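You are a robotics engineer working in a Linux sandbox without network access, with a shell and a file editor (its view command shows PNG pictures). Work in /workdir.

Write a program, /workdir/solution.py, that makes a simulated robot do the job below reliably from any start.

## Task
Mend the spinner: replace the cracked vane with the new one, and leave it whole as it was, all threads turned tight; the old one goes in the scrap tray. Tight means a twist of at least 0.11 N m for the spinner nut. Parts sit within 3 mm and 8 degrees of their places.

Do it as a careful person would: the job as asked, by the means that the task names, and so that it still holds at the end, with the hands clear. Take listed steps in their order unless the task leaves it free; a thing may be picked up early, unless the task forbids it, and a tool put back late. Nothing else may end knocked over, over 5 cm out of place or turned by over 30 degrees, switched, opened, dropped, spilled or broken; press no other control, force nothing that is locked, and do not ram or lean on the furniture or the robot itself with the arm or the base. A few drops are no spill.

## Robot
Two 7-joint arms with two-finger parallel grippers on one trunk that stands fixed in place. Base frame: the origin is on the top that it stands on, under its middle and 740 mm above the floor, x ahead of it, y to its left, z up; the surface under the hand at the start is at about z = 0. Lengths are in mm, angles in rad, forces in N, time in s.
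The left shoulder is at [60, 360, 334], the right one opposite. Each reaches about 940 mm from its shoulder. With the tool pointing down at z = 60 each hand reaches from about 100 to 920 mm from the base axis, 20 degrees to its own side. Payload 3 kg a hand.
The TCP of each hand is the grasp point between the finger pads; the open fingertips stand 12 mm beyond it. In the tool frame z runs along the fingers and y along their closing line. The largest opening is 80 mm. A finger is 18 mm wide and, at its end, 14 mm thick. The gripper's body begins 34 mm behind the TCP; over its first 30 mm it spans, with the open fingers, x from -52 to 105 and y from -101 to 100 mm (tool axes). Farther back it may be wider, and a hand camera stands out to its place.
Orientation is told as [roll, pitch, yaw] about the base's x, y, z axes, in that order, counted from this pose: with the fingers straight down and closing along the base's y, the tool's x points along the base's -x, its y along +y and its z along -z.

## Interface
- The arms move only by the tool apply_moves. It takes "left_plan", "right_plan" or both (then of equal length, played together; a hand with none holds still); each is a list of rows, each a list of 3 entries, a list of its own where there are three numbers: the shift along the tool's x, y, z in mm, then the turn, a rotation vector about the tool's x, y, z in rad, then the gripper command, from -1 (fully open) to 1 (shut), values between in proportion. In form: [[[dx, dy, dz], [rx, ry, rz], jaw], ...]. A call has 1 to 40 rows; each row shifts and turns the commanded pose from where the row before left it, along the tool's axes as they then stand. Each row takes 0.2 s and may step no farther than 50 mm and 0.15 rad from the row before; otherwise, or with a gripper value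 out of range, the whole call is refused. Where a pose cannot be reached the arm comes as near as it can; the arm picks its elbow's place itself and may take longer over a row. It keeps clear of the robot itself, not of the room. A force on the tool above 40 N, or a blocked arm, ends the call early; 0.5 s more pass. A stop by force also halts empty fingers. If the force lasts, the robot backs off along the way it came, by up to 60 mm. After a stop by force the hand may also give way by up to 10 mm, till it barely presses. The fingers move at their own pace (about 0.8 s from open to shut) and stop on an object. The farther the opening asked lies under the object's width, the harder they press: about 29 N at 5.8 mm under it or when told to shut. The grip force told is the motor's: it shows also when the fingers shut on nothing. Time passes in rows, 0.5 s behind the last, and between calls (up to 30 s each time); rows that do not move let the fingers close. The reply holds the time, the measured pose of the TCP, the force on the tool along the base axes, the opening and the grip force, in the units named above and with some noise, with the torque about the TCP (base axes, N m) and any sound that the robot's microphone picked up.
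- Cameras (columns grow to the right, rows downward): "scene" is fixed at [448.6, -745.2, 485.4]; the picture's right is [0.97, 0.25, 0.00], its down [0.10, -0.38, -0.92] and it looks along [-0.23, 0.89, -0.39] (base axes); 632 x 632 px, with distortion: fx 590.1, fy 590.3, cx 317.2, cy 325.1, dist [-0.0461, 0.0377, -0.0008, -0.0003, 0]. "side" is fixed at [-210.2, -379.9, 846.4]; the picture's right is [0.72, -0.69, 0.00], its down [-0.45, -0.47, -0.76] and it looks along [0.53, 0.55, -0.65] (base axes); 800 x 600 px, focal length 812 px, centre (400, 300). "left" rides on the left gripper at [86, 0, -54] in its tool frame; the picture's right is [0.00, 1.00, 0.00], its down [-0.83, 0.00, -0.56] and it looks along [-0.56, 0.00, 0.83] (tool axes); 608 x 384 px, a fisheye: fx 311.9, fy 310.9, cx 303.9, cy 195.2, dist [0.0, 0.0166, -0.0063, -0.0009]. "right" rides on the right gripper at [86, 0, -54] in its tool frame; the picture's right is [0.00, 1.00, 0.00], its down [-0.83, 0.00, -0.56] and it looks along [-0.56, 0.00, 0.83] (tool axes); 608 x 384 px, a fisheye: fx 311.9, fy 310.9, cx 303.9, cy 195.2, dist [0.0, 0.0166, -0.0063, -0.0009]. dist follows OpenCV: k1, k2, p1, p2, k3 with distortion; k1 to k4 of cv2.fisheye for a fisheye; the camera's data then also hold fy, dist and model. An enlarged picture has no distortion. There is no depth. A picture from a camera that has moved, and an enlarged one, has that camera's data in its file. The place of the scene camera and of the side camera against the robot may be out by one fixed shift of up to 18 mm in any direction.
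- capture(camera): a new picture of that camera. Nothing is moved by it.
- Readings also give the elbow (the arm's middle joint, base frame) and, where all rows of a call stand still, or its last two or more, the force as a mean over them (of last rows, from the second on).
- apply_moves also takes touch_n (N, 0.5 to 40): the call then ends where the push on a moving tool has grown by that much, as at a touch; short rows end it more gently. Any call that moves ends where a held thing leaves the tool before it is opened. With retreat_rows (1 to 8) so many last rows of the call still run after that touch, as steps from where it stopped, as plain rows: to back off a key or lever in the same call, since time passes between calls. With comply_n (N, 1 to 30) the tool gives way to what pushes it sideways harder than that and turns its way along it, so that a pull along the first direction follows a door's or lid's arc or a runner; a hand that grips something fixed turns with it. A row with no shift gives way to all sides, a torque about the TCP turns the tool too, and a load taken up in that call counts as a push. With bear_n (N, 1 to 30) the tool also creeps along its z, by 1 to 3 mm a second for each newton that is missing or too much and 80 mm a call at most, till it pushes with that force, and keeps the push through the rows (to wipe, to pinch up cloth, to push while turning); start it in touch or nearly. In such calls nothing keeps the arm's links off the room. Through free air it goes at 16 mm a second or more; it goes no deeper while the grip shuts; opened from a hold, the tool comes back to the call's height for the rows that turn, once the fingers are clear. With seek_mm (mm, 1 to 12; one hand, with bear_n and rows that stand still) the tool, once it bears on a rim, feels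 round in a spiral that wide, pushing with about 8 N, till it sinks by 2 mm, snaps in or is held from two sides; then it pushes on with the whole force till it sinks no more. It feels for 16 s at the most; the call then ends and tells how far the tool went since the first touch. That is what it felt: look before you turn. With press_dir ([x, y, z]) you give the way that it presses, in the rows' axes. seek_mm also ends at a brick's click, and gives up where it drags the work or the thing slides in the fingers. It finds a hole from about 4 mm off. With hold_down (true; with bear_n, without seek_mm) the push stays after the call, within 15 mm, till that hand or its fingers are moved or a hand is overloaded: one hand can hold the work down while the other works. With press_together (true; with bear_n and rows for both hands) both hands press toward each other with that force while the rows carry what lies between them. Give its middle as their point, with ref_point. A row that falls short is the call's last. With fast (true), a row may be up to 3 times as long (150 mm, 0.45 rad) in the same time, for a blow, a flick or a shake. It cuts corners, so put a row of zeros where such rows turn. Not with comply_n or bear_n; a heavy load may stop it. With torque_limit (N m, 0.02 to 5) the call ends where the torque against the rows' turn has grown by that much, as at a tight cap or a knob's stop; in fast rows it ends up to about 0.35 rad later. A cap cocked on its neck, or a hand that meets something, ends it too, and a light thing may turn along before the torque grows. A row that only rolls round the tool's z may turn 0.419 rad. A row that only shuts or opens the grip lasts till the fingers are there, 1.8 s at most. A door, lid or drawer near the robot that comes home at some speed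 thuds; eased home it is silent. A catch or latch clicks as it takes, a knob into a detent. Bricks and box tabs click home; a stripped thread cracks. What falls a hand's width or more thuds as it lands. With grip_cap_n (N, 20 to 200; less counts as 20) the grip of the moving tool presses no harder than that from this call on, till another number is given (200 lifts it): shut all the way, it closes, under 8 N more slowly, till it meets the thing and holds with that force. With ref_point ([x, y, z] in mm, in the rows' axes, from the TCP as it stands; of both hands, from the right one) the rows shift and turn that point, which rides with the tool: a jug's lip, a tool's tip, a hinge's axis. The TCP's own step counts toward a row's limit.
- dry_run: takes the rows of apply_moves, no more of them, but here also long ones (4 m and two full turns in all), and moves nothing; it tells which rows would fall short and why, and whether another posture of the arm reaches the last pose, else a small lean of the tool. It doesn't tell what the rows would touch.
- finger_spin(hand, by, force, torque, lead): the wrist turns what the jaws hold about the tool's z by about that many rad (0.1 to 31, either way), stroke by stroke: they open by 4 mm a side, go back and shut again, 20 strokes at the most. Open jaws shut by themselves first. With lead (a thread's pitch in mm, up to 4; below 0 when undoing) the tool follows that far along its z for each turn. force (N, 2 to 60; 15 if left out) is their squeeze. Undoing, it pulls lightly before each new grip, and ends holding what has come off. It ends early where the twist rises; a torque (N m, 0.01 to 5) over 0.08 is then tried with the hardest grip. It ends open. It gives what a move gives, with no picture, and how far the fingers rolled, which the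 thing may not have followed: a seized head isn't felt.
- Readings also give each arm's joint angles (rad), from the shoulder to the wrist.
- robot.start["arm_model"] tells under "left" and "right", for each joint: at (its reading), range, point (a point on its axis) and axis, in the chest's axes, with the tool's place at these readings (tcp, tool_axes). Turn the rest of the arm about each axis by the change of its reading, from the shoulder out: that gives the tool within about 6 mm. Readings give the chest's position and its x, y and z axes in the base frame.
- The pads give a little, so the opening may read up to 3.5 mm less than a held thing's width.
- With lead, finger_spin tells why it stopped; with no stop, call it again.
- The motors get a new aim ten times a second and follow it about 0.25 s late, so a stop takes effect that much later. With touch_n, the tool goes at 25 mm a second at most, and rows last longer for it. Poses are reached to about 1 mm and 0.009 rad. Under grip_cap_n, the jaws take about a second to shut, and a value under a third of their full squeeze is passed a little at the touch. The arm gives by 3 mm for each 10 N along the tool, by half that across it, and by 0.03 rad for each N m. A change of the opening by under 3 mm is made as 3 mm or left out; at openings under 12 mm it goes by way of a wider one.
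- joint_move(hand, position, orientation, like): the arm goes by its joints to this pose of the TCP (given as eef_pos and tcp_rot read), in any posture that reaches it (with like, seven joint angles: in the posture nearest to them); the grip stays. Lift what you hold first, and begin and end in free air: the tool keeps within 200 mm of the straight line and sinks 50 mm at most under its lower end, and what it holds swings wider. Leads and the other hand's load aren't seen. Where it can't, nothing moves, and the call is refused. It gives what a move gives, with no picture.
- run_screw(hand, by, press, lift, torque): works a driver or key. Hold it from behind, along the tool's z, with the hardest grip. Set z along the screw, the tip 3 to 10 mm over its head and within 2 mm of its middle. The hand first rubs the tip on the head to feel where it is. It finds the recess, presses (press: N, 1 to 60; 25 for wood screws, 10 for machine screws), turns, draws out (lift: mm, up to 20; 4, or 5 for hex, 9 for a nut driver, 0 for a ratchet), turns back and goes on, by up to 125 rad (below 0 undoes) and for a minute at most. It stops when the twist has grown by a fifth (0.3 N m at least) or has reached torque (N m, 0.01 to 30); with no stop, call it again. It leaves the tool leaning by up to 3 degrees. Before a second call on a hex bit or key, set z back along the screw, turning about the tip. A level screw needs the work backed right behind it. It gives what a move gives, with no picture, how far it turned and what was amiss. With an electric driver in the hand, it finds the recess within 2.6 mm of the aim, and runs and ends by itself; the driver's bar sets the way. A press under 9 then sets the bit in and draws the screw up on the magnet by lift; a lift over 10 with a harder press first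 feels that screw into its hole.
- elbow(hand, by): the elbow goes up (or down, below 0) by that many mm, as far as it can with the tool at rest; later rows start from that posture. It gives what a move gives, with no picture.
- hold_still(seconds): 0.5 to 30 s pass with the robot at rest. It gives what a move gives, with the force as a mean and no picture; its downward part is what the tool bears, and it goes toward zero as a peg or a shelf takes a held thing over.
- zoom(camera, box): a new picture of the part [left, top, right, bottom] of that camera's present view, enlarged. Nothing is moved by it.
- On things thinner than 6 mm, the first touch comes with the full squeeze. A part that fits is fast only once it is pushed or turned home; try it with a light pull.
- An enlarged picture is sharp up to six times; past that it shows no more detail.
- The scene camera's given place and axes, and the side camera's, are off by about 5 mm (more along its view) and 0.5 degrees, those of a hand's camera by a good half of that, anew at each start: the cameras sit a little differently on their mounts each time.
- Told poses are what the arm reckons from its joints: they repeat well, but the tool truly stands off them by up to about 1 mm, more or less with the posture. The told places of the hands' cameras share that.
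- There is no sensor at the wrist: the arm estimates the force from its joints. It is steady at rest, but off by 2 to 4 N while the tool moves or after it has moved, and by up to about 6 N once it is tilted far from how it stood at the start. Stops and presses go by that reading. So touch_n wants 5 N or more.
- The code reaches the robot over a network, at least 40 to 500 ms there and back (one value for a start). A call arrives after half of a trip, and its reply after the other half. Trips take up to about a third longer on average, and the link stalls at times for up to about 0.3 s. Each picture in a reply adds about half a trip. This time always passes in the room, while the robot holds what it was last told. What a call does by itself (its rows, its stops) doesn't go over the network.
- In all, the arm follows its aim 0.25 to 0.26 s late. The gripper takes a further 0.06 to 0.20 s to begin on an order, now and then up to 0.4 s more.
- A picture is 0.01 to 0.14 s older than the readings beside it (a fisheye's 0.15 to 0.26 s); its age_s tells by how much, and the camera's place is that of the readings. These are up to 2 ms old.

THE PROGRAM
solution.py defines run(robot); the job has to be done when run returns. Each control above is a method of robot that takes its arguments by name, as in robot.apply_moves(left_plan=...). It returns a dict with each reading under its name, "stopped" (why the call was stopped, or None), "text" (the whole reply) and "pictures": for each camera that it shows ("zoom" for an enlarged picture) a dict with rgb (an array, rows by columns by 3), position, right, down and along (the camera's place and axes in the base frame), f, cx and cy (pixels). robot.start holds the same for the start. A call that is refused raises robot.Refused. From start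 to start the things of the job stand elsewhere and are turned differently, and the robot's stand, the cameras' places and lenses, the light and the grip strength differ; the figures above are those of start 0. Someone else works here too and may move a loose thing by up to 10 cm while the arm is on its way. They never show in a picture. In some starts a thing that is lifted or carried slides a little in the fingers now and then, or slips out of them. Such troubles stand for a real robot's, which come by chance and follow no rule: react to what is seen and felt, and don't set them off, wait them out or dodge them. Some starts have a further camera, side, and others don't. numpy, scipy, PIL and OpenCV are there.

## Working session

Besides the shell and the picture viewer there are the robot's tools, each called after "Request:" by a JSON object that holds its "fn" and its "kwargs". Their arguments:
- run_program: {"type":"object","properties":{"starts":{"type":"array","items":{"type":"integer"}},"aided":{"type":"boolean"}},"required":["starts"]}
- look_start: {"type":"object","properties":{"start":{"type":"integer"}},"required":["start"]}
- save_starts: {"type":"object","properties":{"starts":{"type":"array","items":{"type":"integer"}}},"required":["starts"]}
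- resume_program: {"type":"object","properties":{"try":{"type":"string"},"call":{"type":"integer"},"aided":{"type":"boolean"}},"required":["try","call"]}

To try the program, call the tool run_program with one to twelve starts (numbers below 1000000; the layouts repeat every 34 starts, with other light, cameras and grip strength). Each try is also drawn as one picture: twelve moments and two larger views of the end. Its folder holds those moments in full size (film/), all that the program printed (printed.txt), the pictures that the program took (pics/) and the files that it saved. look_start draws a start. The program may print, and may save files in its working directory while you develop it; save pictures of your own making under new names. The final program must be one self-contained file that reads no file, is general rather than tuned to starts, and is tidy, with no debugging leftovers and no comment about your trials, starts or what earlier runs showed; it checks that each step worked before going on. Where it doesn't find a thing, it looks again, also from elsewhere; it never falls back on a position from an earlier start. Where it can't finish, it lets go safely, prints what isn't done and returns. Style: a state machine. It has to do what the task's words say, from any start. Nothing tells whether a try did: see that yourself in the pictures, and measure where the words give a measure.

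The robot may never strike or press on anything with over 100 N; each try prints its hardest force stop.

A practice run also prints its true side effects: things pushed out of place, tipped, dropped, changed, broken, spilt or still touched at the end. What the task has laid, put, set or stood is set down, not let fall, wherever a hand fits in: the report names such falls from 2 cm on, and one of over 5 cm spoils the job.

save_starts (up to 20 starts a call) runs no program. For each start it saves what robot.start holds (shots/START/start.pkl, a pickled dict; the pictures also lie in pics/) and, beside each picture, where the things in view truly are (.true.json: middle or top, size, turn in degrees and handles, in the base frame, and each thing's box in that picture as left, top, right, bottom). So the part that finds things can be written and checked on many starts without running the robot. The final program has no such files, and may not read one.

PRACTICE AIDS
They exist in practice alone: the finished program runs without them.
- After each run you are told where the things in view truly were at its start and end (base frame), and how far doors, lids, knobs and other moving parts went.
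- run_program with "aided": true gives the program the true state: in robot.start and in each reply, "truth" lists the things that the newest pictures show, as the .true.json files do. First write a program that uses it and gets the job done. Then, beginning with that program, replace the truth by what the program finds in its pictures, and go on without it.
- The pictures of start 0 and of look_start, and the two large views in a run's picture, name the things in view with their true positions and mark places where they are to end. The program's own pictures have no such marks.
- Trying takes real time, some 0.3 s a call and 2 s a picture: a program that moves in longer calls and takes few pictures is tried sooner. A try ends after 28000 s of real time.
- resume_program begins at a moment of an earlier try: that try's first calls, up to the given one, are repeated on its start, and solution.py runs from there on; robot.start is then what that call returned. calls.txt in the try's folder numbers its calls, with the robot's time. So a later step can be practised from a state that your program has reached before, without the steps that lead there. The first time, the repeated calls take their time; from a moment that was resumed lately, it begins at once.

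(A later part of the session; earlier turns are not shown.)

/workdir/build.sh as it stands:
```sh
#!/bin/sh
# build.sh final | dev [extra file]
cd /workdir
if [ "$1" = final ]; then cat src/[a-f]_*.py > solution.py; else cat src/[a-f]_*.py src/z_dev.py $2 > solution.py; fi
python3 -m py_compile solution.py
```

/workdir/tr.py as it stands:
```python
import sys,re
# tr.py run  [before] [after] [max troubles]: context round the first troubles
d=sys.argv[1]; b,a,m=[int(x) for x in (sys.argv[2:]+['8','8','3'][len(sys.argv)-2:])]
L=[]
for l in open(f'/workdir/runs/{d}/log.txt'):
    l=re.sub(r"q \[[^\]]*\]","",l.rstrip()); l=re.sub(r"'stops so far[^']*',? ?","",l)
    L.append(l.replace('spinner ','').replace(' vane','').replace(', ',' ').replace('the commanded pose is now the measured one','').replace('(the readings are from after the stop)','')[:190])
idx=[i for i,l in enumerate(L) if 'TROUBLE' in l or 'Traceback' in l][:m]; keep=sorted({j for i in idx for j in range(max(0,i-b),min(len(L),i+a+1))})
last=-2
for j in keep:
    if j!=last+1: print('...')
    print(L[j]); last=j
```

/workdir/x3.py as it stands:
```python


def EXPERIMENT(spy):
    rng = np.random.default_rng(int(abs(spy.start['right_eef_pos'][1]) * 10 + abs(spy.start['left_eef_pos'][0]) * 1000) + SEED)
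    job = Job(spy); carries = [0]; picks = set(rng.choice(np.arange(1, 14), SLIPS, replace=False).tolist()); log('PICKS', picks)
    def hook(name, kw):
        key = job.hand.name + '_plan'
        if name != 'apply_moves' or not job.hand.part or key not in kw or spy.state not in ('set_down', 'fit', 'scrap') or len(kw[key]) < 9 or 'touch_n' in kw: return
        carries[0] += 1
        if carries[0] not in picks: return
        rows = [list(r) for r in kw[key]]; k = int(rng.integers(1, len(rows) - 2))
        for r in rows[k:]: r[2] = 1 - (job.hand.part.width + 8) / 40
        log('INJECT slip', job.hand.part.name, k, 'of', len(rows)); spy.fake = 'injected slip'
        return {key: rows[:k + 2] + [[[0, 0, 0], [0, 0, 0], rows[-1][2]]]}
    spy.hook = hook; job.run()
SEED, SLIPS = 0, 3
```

Request:
{"fn": "run_program", "kwargs": {"starts": [34,35,36,37,38,39,40,41,42,43,44,45], "aided": true}}

```text
start 34: the program ran to its end; ended at 534 s after 282 calls; force stops 0; side effects: none; picture: runs/019_start34/film.png
truly, at the start (base frame, mm): spinner foot middle [260.0, 123.0, 108.0], turned -63.0 degrees; red vane middle [260.0, 123.0, 62.0], turned -63.0 degrees; vane spacer middle [260.0, 123.0, 89.0], turned -63.0 degrees; new vane middle [314.0, 359.0, 29.0], turned -87.0 degrees; vane spacer middle [260.0, 123.0, 143.0], turned -63.0 degrees; green vane middle [260.0, 123.0, 170.0], turned -63.0 degrees; thrust washer middle [260.0, 123.0, 194.0], turned -63.0 degrees; spinner nut middle [260.0, 123.0, 208.0], turned -63.0 degrees; cracked vane middle [260.0, 123.0, 116.0], turned -63.0 degrees; scrap top [346.0, -153.0, 4.0], turned -104.0 degrees; spinner leaflet middle [571.0, 104.0, 133.0], turned -88.0 degrees; scrap tray middle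 [346.0, -153.0, 15.0], turned -104.0 degrees
truly, at the end (base frame, mm): spinner foot middle [261.0, 122.0, 108.0], turned -70.0 degrees; red vane middle [261.0, 122.0, 62.0], turned -69.0 degrees; vane spacer middle [261.0, 122.0, 89.0], turned -69.0 degrees; new vane middle [261.0, 122.0, 116.0], turned -69.0 degrees; vane spacer middle [262.0, 122.0, 143.0], turned -70.0 degrees; green vane middle [262.0, 122.0, 170.0], turned -70.0 degrees; thrust washer middle [261.0, 122.0, 194.0], turned -77.0 degrees; spinner nut middle [261.0, 122.0, 208.0], turned 157.0 degrees; cracked vane middle [350.0, -151.0, 24.0], turned -50.0 degrees; scrap top [346.0, -153.0, 4.0], turned -104.0 degrees; vane board middle [313.0, 359.0, 12.0], turned -87.0 degrees
approach: the right arm fell short
fit: the nut did not slide down the rod
The spinner is mended.

start 35: the program ran to its end; ended at 585 s after 270 calls; force stops 0; side effects: none; picture: runs/019_start35/film.png
truly, at the start (base frame, mm): spinner foot middle [141.0, 106.0, 108.0], turned -147.0 degrees; red vane middle [141.0, 106.0, 62.0], turned -147.0 degrees; vane spacer middle [141.0, 106.0, 89.0], turned -147.0 degrees; new vane middle [312.0, 339.0, 29.0], turned -91.0 degrees; vane spacer middle [141.0, 106.0, 143.0], turned -147.0 degrees; green vane middle [141.0, 106.0, 170.0], turned -147.0 degrees; thrust washer middle [141.0, 106.0, 194.0], turned -147.0 degrees; spinner nut middle [141.0, 106.0, 208.0], turned -147.0 degrees; cracked vane middle [141.0, 106.0, 116.0], turned -147.0 degrees; scrap top [337.0, -179.0, 4.0], turned -94.0 degrees; spinner leaflet middle [553.0, 69.0, 133.0], turned -91.0 degrees; vane board middle [311.0, 339.0, 12.0], turned -91.0 degrees
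truly, at the end (base frame, mm): spinner foot middle [142.0, 108.0, 108.0], turned -151.0 degrees; red vane middle [142.0, 108.0, 62.0], turned -151.0 degrees; vane spacer middle [142.0, 108.0, 89.0], turned -151.0 degrees; new vane middle [142.0, 108.0, 116.0], turned -151.0 degrees; vane spacer middle [142.0, 108.0, 143.0], turned -141.0 degrees; green vane middle [142.0, 108.0, 170.0], turned -151.0 degrees; thrust washer middle [142.0, 108.0, 194.0], turned -130.0 degrees; spinner nut middle [142.0, 108.0, 208.0], turned -132.0 degrees; cracked vane middle [341.0, -174.0, 24.0], turned -80.0 degrees; scrap top [337.0, -179.0, 4.0], turned -94.0 degrees; vane board middle [311.0, 339.0, 12.0], turned -91.0 degrees
The spinner is mended.

start 36: the program ran to its end; ended at 514 s after 264 calls; force stops 0; side effects: none; picture: runs/019_start36/film.png
truly, at the start (base frame, mm): spinner foot middle [240.0, 89.0, 108.0], turned -108.0 degrees; red vane middle [240.0, 89.0, 62.0], turned -108.0 degrees; vane spacer middle [240.0, 89.0, 89.0], turned -108.0 degrees; new vane middle [323.0, 350.0, 29.0], turned -90.0 degrees; vane spacer middle [240.0, 89.0, 143.0], turned -108.0 degrees; green vane middle [240.0, 89.0, 170.0], turned -108.0 degrees; thrust washer middle [240.0, 89.0, 194.0], turned -108.0 degrees; spinner nut middle [240.0, 89.0, 208.0], turned -108.0 degrees; cracked vane middle [240.0, 89.0, 116.0], turned -108.0 degrees; scrap top [315.0, -176.0, 4.0], turned -60.0 degrees; spinner leaflet middle [569.0, 84.0, 133.0], turned -90.0 degrees
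truly, at the end (base frame, mm): spinner foot middle [240.0, 89.0, 108.0], turned -108.0 degrees; red vane middle [240.0, 89.0, 62.0], turned -108.0 degrees; vane spacer middle [240.0, 89.0, 89.0], turned -108.0 degrees; new vane middle [240.0, 89.0, 116.0], turned -108.0 degrees; vane spacer middle [240.0, 88.0, 143.0], turned -118.0 degrees; green vane middle [240.0, 89.0, 170.0], turned -108.0 degrees; thrust washer middle [240.0, 89.0, 194.0], turned -118.0 degrees; spinner nut middle [240.0, 89.0, 208.0], turned -84.0 degrees; cracked vane middle [318.0, -179.0, 24.0], turned -100.0 degrees; scrap top [315.0, -176.0, 4.0], turned -60.0 degrees; vane board middle [322.0, 350.0, 12.0], turned -90.0 degrees
The spinner is mended.

start 37: the program ran to its end; ended at 601 s after 327 calls; force stops 0; side effects: none; picture: runs/019_start37/film.png
truly, at the start (base frame, mm): spinner foot middle [299.0, 27.0, 108.0], turned -114.0 degrees; red vane middle [299.0, 27.0, 62.0], turned -114.0 degrees; vane spacer middle [299.0, 27.0, 89.0], turned -114.0 degrees; new vane middle [323.0, 324.0, 29.0], turned -89.0 degrees; vane spacer middle [299.0, 27.0, 143.0], turned -114.0 degrees; green vane middle [299.0, 27.0, 170.0], turned -114.0 degrees; thrust washer middle [299.0, 27.0, 194.0], turned -114.0 degrees; spinner nut middle [299.0, 27.0, 208.0], turned -114.0 degrees; cracked vane middle [299.0, 27.0, 116.0], turned -114.0 degrees; scrap top [299.0, -219.0, 4.0], turned -122.0 degrees; spinner leaflet middle [574.0, 64.0, 133.0], turned -89.0 degrees
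truly, at the end (base frame, mm): spinner foot middle [299.0, 27.0, 108.0], turned -115.0 degrees; red vane middle [298.0, 27.0, 62.0], turned -115.0 degrees; vane spacer middle [298.0, 27.0, 89.0], turned -115.0 degrees; new vane middle [299.0, 27.0, 116.0], turned -115.0 degrees; vane spacer middle [299.0, 27.0, 143.0], turned 151.0 degrees; green vane middle [299.0, 27.0, 170.0], turned -114.0 degrees; thrust washer middle [299.0, 27.0, 194.0], turned -103.0 degrees; spinner nut middle [299.0, 27.0, 208.0], turned -50.0 degrees; cracked vane middle [305.0, -219.0, 24.0], turned -70.0 degrees; scrap top [299.0, -219.0, 4.0], turned -122.0 degrees; vane board middle [322.0, 325.0, 12.0], turned -89.0 degrees; scrap tray middle [299.0, -219.0, 15.0], turned -122.0 degrees
The spinner is mended.

start 38: the program ran to its end; ended at 513 s after 286 calls; force stops 0; side effects: none; picture: runs/019_start38/film.png
truly, at the start (base frame, mm): spinner foot middle [204.0, 71.0, 108.0], turned -126.0 degrees; red vane middle [204.0, 71.0, 62.0], turned -126.0 degrees; vane spacer middle [204.0, 71.0, 89.0], turned -126.0 degrees; new vane middle [316.0, 349.0, 29.0], turned -89.0 degrees; vane spacer middle [204.0, 71.0, 143.0], turned -126.0 degrees; green vane middle [204.0, 71.0, 170.0], turned -126.0 degrees; thrust washer middle [204.0, 71.0, 194.0], turned -126.0 degrees; spinner nut middle [204.0, 71.0, 208.0], turned -126.0 degrees; cracked vane middle [204.0, 71.0, 116.0], turned -126.0 degrees; scrap top [343.0, -211.0, 4.0], turned -79.0 degrees; spinner leaflet middle [568.0, 89.0, 133.0], turned -89.0 degrees; vane board middle [316.0, 349.0, 12.0], turned -89.0 degrees; scrap tray middle [343.0, -211.0, 15.0], turned -79.0 degrees
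truly, at the end (base frame, mm): spinner foot middle [204.0, 67.0, 108.0], turned -126.0 degrees; red vane middle [205.0, 67.0, 62.0], turned -126.0 degrees; vane spacer middle [205.0, 67.0, 89.0], turned -126.0 degrees; new vane middle [205.0, 68.0, 116.0], turned -126.0 degrees; vane spacer middle [205.0, 67.0, 143.0], turned -95.0 degrees; green vane middle [205.0, 67.0, 170.0], turned -126.0 degrees; thrust washer middle [205.0, 67.0, 194.0], turned -108.0 degrees; spinner nut middle [204.0, 67.0, 208.0], turned -149.0 degrees; cracked vane middle [347.0, -208.0, 24.0], turned -82.0 degrees; scrap top [343.0, -211.0, 4.0], turned -79.0 degrees; vane board middle [316.0, 349.0, 12.0], turned -89.0 degrees; scrap tray middle [343.0, -211.0, 15.0], turned -79.0 degrees
lift: the nut slipped out of the fingers
The spinner is mended.

start 39: the program ran to its end; ended at 548 s after 268 calls; force stops 0; side effects: none; picture: runs/019_start39/film.png
truly, at the start (base frame, mm): spinner foot middle [204.0, 32.0, 108.0], turned -112.0 degrees; red vane middle [204.0, 32.0, 62.0], turned -112.0 degrees; vane spacer middle [204.0, 32.0, 89.0], turned -112.0 degrees; new vane middle [296.0, 325.0, 29.0], turned -86.0 degrees; vane spacer middle [204.0, 32.0, 143.0], turned -112.0 degrees; green vane middle [204.0, 32.0, 170.0], turned -112.0 degrees; thrust washer middle [204.0, 32.0, 194.0], turned -112.0 degrees; spinner nut middle [204.0, 32.0, 208.0], turned -112.0 degrees; cracked vane middle [204.0, 32.0, 116.0], turned -112.0 degrees; scrap top [307.0, -193.0, 4.0], turned -84.0 degrees; spinner leaflet middle [561.0, 78.0, 133.0], turned -86.0 degrees
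truly, at the end (base frame, mm): spinner foot middle [205.0, 32.0, 108.0], turned -112.0 degrees; red vane middle [205.0, 32.0, 62.0], turned -112.0 degrees; vane spacer middle [205.0, 32.0, 89.0], turned -112.0 degrees; new vane middle [205.0, 33.0, 116.0], turned -112.0 degrees; vane spacer middle [205.0, 32.0, 143.0], turned -112.0 degrees; green vane middle [205.0, 32.0, 170.0], turned -112.0 degrees; thrust washer middle [204.0, 32.0, 194.0], turned -142.0 degrees; spinner nut middle [205.0, 32.0, 208.0], turned -54.0 degrees; cracked vane middle [312.0, -191.0, 24.0], turned -81.0 degrees; scrap top [307.0, -193.0, 4.0], turned -84.0 degrees; vane board middle [296.0, 325.0, 12.0], turned -86.0 degrees
The spinner is mended.

start 40: the program ran to its end; ended at 515 s after 278 calls; force stops 0; side effects: none; picture: runs/019_start40/film.png
truly, at the start (base frame, mm): spinner foot middle [200.0, 71.0, 108.0], turned -107.0 degrees; red vane middle [200.0, 71.0, 62.0], turned -107.0 degrees; vane spacer middle [200.0, 71.0, 89.0], turned -107.0 degrees; new vane middle [296.0, 308.0, 29.0], turned -85.0 degrees; vane spacer middle [200.0, 71.0, 143.0], turned -107.0 degrees; green vane middle [200.0, 71.0, 170.0], turned -107.0 degrees; thrust washer middle [200.0, 71.0, 194.0], turned -107.0 degrees; spinner nut middle [200.0, 71.0, 208.0], turned -107.0 degrees; cracked vane middle [200.0, 71.0, 116.0], turned -107.0 degrees; scrap top [317.0, -212.0, 4.0], turned -99.0 degrees; spinner leaflet middle [563.0, 63.0, 133.0], turned -85.0 degrees
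truly, at the end (base frame, mm): spinner foot middle [200.0, 71.0, 108.0], turned -107.0 degrees; red vane middle [200.0, 71.0, 62.0], turned -107.0 degrees; vane spacer middle [200.0, 71.0, 89.0], turned -107.0 degrees; new vane middle [200.0, 70.0, 116.0], turned -107.0 degrees; vane spacer middle [200.0, 71.0, 143.0], turned -127.0 degrees; green vane middle [200.0, 71.0, 170.0], turned -106.0 degrees; thrust washer middle [200.0, 71.0, 194.0], turned -98.0 degrees; spinner nut middle [200.0, 71.0, 208.0], turned -22.0 degrees; cracked vane middle [322.0, -210.0, 24.0], turned -51.0 degrees; scrap top [317.0, -212.0, 4.0], turned -99.0 degrees; vane board middle [296.0, 308.0, 12.0], turned -85.0 degrees; scrap tray middle [317.0, -212.0, 15.0], turned -99.0 degrees
grasp: the nut is not between the fingers
The spinner is mended.

start 41: the program ran to its end; ended at 618 s after 269 calls; force stops 0; side effects: none; picture: runs/019_start41/film.png
truly, at the start (base frame, mm): spinner foot middle [240.0, 86.0, 108.0], turned -97.0 degrees; red vane middle [240.0, 86.0, 62.0], turned -97.0 degrees; vane spacer middle [240.0, 86.0, 89.0], turned -97.0 degrees; new vane middle [311.0, 314.0, 29.0], turned -87.0 degrees; vane spacer middle [240.0, 86.0, 143.0], turned -97.0 degrees; green vane middle [240.0, 86.0, 170.0], turned -97.0 degrees; thrust washer middle [240.0, 86.0, 194.0], turned -97.0 degrees; spinner nut middle [240.0, 86.0, 208.0], turned -97.0 degrees; cracked vane middle [240.0, 86.0, 116.0], turned -97.0 degrees; scrap top [318.0, -193.0, 4.0], turned -97.0 degrees; spinner leaflet middle [568.0, 59.0, 133.0], turned -88.0 degrees
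truly, at the end (base frame, mm): spinner foot middle [237.0, 85.0, 108.0], turned -94.0 degrees; red vane middle [237.0, 85.0, 62.0], turned -94.0 degrees; vane spacer middle [237.0, 85.0, 89.0], turned -94.0 degrees; new vane middle [237.0, 85.0, 116.0], turned -93.0 degrees; vane spacer middle [237.0, 85.0, 143.0], turned -93.0 degrees; green vane middle [238.0, 85.0, 170.0], turned -93.0 degrees; thrust washer middle [238.0, 85.0, 194.0], turned -106.0 degrees; spinner nut middle [237.0, 85.0, 208.0], turned 89.0 degrees; cracked vane middle [322.0, -191.0, 24.0], turned -47.0 degrees; scrap top [318.0, -193.0, 4.0], turned -97.0 degrees; vane board middle [310.0, 314.0, 12.0], turned -88.0 degrees
The spinner is mended.

start 42: the program ran to its end; ended at 517 s after 266 calls; force stops 0; side effects: none; picture: runs/019_start42/film.png
truly, at the start (base frame, mm): spinner foot middle [176.0, 124.0, 108.0], turned -113.0 degrees; red vane middle [176.0, 124.0, 62.0], turned -113.0 degrees; vane spacer middle [176.0, 124.0, 89.0], turned -113.0 degrees; new vane middle [312.0, 335.0, 29.0], turned -89.0 degrees; vane spacer middle [176.0, 124.0, 143.0], turned -113.0 degrees; green vane middle [176.0, 124.0, 170.0], turned -113.0 degrees; thrust washer middle [176.0, 124.0, 194.0], turned -113.0 degrees; spinner nut middle [176.0, 124.0, 208.0], turned -113.0 degrees; cracked vane middle [176.0, 124.0, 116.0], turned -113.0 degrees; scrap top [319.0, -215.0, 4.0], turned -82.0 degrees; spinner leaflet middle [563.0, 74.0, 133.0], turned -89.0 degrees
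truly, at the end (base frame, mm): spinner foot middle [176.0, 124.0, 108.0], turned -115.0 degrees; red vane middle [176.0, 124.0, 62.0], turned -115.0 degrees; vane spacer middle [176.0, 124.0, 89.0], turned -115.0 degrees; new vane middle [176.0, 123.0, 116.0], turned -115.0 degrees; vane spacer middle [176.0, 123.0, 143.0], turned -105.0 degrees; green vane middle [176.0, 123.0, 170.0], turned -111.0 degrees; thrust washer middle [177.0, 123.0, 194.0], turned -142.0 degrees; spinner nut middle [176.0, 124.0, 208.0], turned -142.0 degrees; cracked vane middle [323.0, -211.0, 24.0], turned -50.0 degrees; scrap top [319.0, -215.0, 4.0], turned -82.0 degrees; vane board middle [312.0, 335.0, 12.0], turned -89.0 degrees; scrap tray middle [319.0, -215.0, 15.0], turned -82.0 degrees
The spinner is mended.

start 43: the program ran to its end; ended at 624 s after 292 calls; force stops 0; side effects: none; picture: runs/019_start43/film.png
truly, at the start (base frame, mm): spinner foot middle [299.0, 78.0, 108.0], turned -41.0 degrees; red vane middle [299.0, 78.0, 62.0], turned -41.0 degrees; vane spacer middle [299.0, 78.0, 89.0], turned -41.0 degrees; new vane middle [320.0, 367.0, 29.0], turned -93.0 degrees; vane spacer middle [299.0, 78.0, 143.0], turned -41.0 degrees; green vane middle [299.0, 78.0, 170.0], turned -41.0 degrees; thrust washer middle [299.0, 78.0, 194.0], turned -41.0 degrees; spinner nut middle [299.0, 78.0, 208.0], turned -41.0 degrees; cracked vane middle [299.0, 78.0, 116.0], turned -41.0 degrees; scrap top [333.0, -170.0, 4.0], turned -100.0 degrees; spinner leaflet middle [549.0, 86.0, 133.0], turned -94.0 degrees
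truly, at the end (base frame, mm): spinner foot middle [300.0, 77.0, 108.0], turned -42.0 degrees; red vane middle [300.0, 77.0, 62.0], turned -42.0 degrees; vane spacer middle [300.0, 77.0, 89.0], turned -42.0 degrees; new vane middle [300.0, 77.0, 116.0], turned 137.0 degrees; vane spacer middle [300.0, 77.0, 143.0], turned -72.0 degrees; green vane middle [300.0, 77.0, 170.0], turned -42.0 degrees; thrust washer middle [300.0, 77.0, 194.0], turned 47.0 degrees; spinner nut middle [300.0, 77.0, 208.0], turned 153.0 degrees; cracked vane middle [338.0, -170.0, 24.0], turned -52.0 degrees; scrap top [333.0, -170.0, 4.0], turned -100.0 degrees; vane board middle [320.0, 367.0, 12.0], turned -94.0 degrees
The spinner is mended.

start 44: the program ran to its end; ended at 539 s after 266 calls; force stops 0; side effects: none; picture: runs/019_start44/film.png
truly, at the start (base frame, mm): spinner foot middle [281.0, 0.0, 108.0], turned -146.0 degrees; red vane middle [281.0, 0.0, 62.0], turned -146.0 degrees; vane spacer middle [281.0, 0.0, 89.0], turned -146.0 degrees; new vane middle [313.0, 354.0, 29.0], turned -90.0 degrees; vane spacer middle [281.0, 0.0, 143.0], turned -146.0 degrees; green vane middle [281.0, 0.0, 170.0], turned -146.0 degrees; thrust washer middle [281.0, 0.0, 194.0], turned -146.0 degrees; spinner nut middle [281.0, 0.0, 208.0], turned -146.0 degrees; cracked vane middle [281.0, 0.0, 116.0], turned -146.0 degrees; scrap top [310.0, -206.0, 4.0], turned -84.0 degrees; spinner leaflet middle [558.0, 87.0, 133.0], turned -90.0 degrees; vane board middle [313.0, 354.0, 12.0], turned -90.0 degrees
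truly, at the end (base frame, mm): spinner foot middle [279.0, -1.0, 108.0], turned -145.0 degrees; red vane middle [279.0, -1.0, 62.0], turned -145.0 degrees; vane spacer middle [279.0, -1.0, 89.0], turned -145.0 degrees; new vane middle [280.0, -1.0, 116.0], turned -145.0 degrees; vane spacer middle [279.0, -1.0, 143.0], turned -138.0 degrees; green vane middle [280.0, -1.0, 170.0], turned -145.0 degrees; thrust washer middle [279.0, -1.0, 194.0], turned -137.0 degrees; spinner nut middle [279.0, -1.0, 208.0], turned -58.0 degrees; cracked vane middle [314.0, -204.0, 24.0], turned 160.0 degrees; scrap top [310.0, -206.0, 4.0], turned -84.0 degrees; vane board middle [313.0, 354.0, 12.0], turned -90.0 degrees; scrap tray middle [310.0, -206.0, 15.0], turned -84.0 degrees
The spinner is mended.

start 45: the program ran to its end; ended at 531 s after 282 calls; force stops 0; side effects: none; picture: runs/019_start45/film.png
truly, at the start (base frame, mm): spinner foot middle [227.0, 20.0, 108.0], turned -28.0 degrees; red vane middle [227.0, 20.0, 62.0], turned -28.0 degrees; vane spacer middle [227.0, 20.0, 89.0], turned -28.0 degrees; new vane middle [339.0, 329.0, 29.0], turned -94.0 degrees; vane spacer middle [227.0, 20.0, 143.0], turned -28.0 degrees; green vane middle [227.0, 20.0, 170.0], turned -28.0 degrees; thrust washer middle [227.0, 20.0, 194.0], turned -28.0 degrees; spinner nut middle [227.0, 20.0, 208.0], turned -28.0 degrees; cracked vane middle [227.0, 20.0, 116.0], turned -28.0 degrees; scrap top [293.0, -176.0, 4.0], turned -89.0 degrees; spinner leaflet middle [565.0, 45.0, 133.0], turned -94.0 degrees; vane board middle [339.0, 329.0, 12.0], turned -94.0 degrees
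truly, at the end (base frame, mm): spinner foot middle [226.0, 20.0, 108.0], turned -28.0 degrees; red vane middle [226.0, 20.0, 62.0], turned -28.0 degrees; vane spacer middle [226.0, 20.0, 89.0], turned -28.0 degrees; new vane middle [226.0, 20.0, 116.0], turned 151.0 degrees; vane spacer middle [227.0, 19.0, 143.0], turned -19.0 degrees; green vane middle [227.0, 20.0, 170.0], turned -29.0 degrees; thrust washer middle [227.0, 20.0, 194.0], turned 21.0 degrees; spinner nut middle [226.0, 20.0, 208.0], turned 2.0 degrees; cracked vane middle [297.0, -173.0, 24.0], turned -40.0 degrees; scrap top [293.0, -176.0, 4.0], turned -89.0 degrees; vane board middle [339.0, 329.0, 12.0], turned -94.0 degrees
The spinner is mended.
```

```bash
cd /workdir && python3 tr.py 019_start34 9 12 2 | cut -c1-200; for s in 34 38 41 44 35; do echo "--- $s"; grep -n "^== \|spinner foot \[" runs/019_start$s/log.txt | grep -B1 "foot \[" | grep -v "^--" | sed 's/spinner //g; s/, / /g' | sed 's/.*\(foot \[[^]]*\]\).*/\1/' | cut -c1-40 | paste -s | cut -c1-900; done
```

```text
...
#91 192.8 l [377.7 424.7 25.4] [-0.005 0.787 0.0] F [0.9 -0.9 -0.4] M -0.16 o 27.5 
#92 194.1 l [377.1 424.5 73.4] [-0.004 0.787 0.0] F [0.1 -0.3 -1.3] M -0.22 o 27.5 
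   @93 locate spacer [374.9 425.3 10.9] y-29.8 t0.5 ERR [0.9 0.3 1.9] score 0.47 sh [0.29 0.07 0.57]
== approach cracked
#94 197.2 l [377.0 424.6 339.6] [0.002 0.782 0.005] F [0.6 -0.9 -0.4] M -0.22 o 27.5 
#95 198.4 l [400.3 399.7 400.2] [0.003 0.52 0.005] F [0.5 -1.2 -1.1] M -0.18 o 27.5 
   plan ('right' 2.4 [[263 124 137 48 45] [352 -150 45 47 45]])
#97 199.6 r [400.0 -400.1 399.9] [0.002 0.52 0.0] F [-1.6 -1.0 -1.4] M 0.06 o 32.0 
#98 203.4 r [283.7 131.3 291.8] [0.0 0.78 0.815] F [-0.8 1.2 -2.5] M 0.34 o 32.0 
!! TROUBLE the right arm fell short
== recover cracked
#99 204.2 r [284.2 131.0 291.8] [0.002 0.778 0.813] F [-1.1 1.3 -2.5] M 0.31 o 32.0 
#100 205.1 r [284.2 131.0 291.8] [0.002 0.781 0.813] F [-1.0 1.1 -2.7] M 0.29 o 32.0 
== approach cracked
   plan ('right' 1.9 [[263 123 137 28 45] [353 -150 45 27 45]])
#102 206.5 r [284.2 131.0 291.8] [0.002 0.781 0.813] F [-1.1 1.2 -2.7] M 0.3 o 32.0 
#103 208.2 r [289.7 136.3 272.8] [-0.002 0.784 0.476] F [-2.2 0.6 -1.8] M 0.25 o 32.0 
   @104 align True [260.7 122.7 0.0] y-62.2 t0.0 ERR [-0.3 -0.3 0.0] -0.2 sh [0.68 0.82]
   @105 tip None [261.0 123.1 0.0] y-62.2 t0.0 ERR [-0.0 0.1 0.0] -0.2 sh [0.85]
== grasp cracked
#106 210.2 r [263.4 124.0 272.6] [-0.002 0.784 0.476] F [-2.3 1.4 -2.8] M 0.24 o 32.0 
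#107 211.0 r [262.6 124.6 273.7] [-0.002 0.784 0.487] F [-1.9 0.7 -3.4] M 0.21 o 32.0 
...
   @237 tip None [260.7 121.6 0.0] y-62.3 t0.0 ERR [-0.3 -1.4 0.0] -0.3 sh [0.74 0.48]
   @238 inspect nut True [261.4 122.7 242.4] y157.7 t0.5 ERR [0.4 -0.3 0.4] hold [0.5 0.1 12.9] sh [0.89]
#239 412.5 l [261.8 121.4 254.9] [-0.004 0.014 -1.611] F [1.2 -1.7 -1.3] M 0.13 o 25.2 
      >> nut [262 122 249 145 1]
#240 413.5 l [260.8 120.5 235.1] [-0.004 0.012 -1.611] F [1.2 -0.9 -0.4] M 0.11 o 25.2 
      >> nut [261 122 229 145 1]
#241 415.0 l [260.8 120.6 228.1] [-0.004 0.012 -1.611] F [1.4 -1.0 0.1] M 0.29 o 25.2  ['stopped in row 4 (left hand): the force on the tool changed by as much as was asked; the commanded po
      >> nut [261 122 222 145 2]
   lower 8.701219095374938
!! TROUBLE the nut did not slide down the rod
== recover nut
== lift nut
#242 416.3 l [260.8 120.6 244.1] [0.005 0.008 -1.611] F [0.5 -0.7 -0.6] M -0.03 o 25.2 
      >> nut [261 122 238 145 2]
   plan ('left' 1.8 [[261 121 219 -72 1]])
== fit nut
#244 418.7 l [260.3 122.2 255.3] [0.005 0.01 -1.265] F [0.6 -1.7 0.3] M 0.16 o 25.2 
      >> nut [260 123 249 165 2]
   @245 align True [260.9 120.8 0.0] y-61.9 t0.0 ERR [-0.1 -2.2 0.0] 0.1 sh [0.43 0.64]
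   @246 tip None [260.8 122.0 0.0] y-61.9 t0.0 ERR [-0.2 -1.0 0.0] 0.1 sh [0.77 0.54]
   @247 inspect nut True [260.2 122.8 242.3] y177.5 t1.1 ERR [0.2 -0.2 0.3] hold [0.5 0.0 13.0] sh [0.89]
#248 421.4 l [261.2 121.8 255.2] [-0.002 -0.009 -1.257] F [0.5 -0.9 -0.3] M 0.18 o 25.2 
--- 34
411:== tighten nut	foot [261 122 108 -68 0]	foot [261 122 108 -70 0]
--- 38
25:== unscrew nut	foot [204 70 109 -124 0]	65:== lift nut	foot [203 68 108 -123 0]	399:== screw nut	foot [204 67 108 -125 0]
--- 41
26:== unscrew nut	foot [238 87 108 -95 0]	foot [238 86 108 -93 0]
--- 44
25:== unscrew nut	foot [280 1 108 -144 0]	foot [280 1 109 -142 0]	foot [280 0 109 -141 1]	foot [280 0 109 -141 0]	366:== screw nut	foot [279 -1 108 -143 0]	385:== tighten nut	foot [279 -1 108 -145 0]
--- 35
25:== unscrew nut	foot [141 108 108 -146 0]	370:== screw nut	foot [142 107 109 -147 1]	foot [141 108 108 -147 0]	389:== tighten nut	foot [142 108 108 -149 0]	foot [142 108 108 -151 0]
```

```bash
cd /workdir && ./build.sh final && cp solution.py old/solution_019.py && ./build.sh dev x3.py
```

```text
(no output)
```

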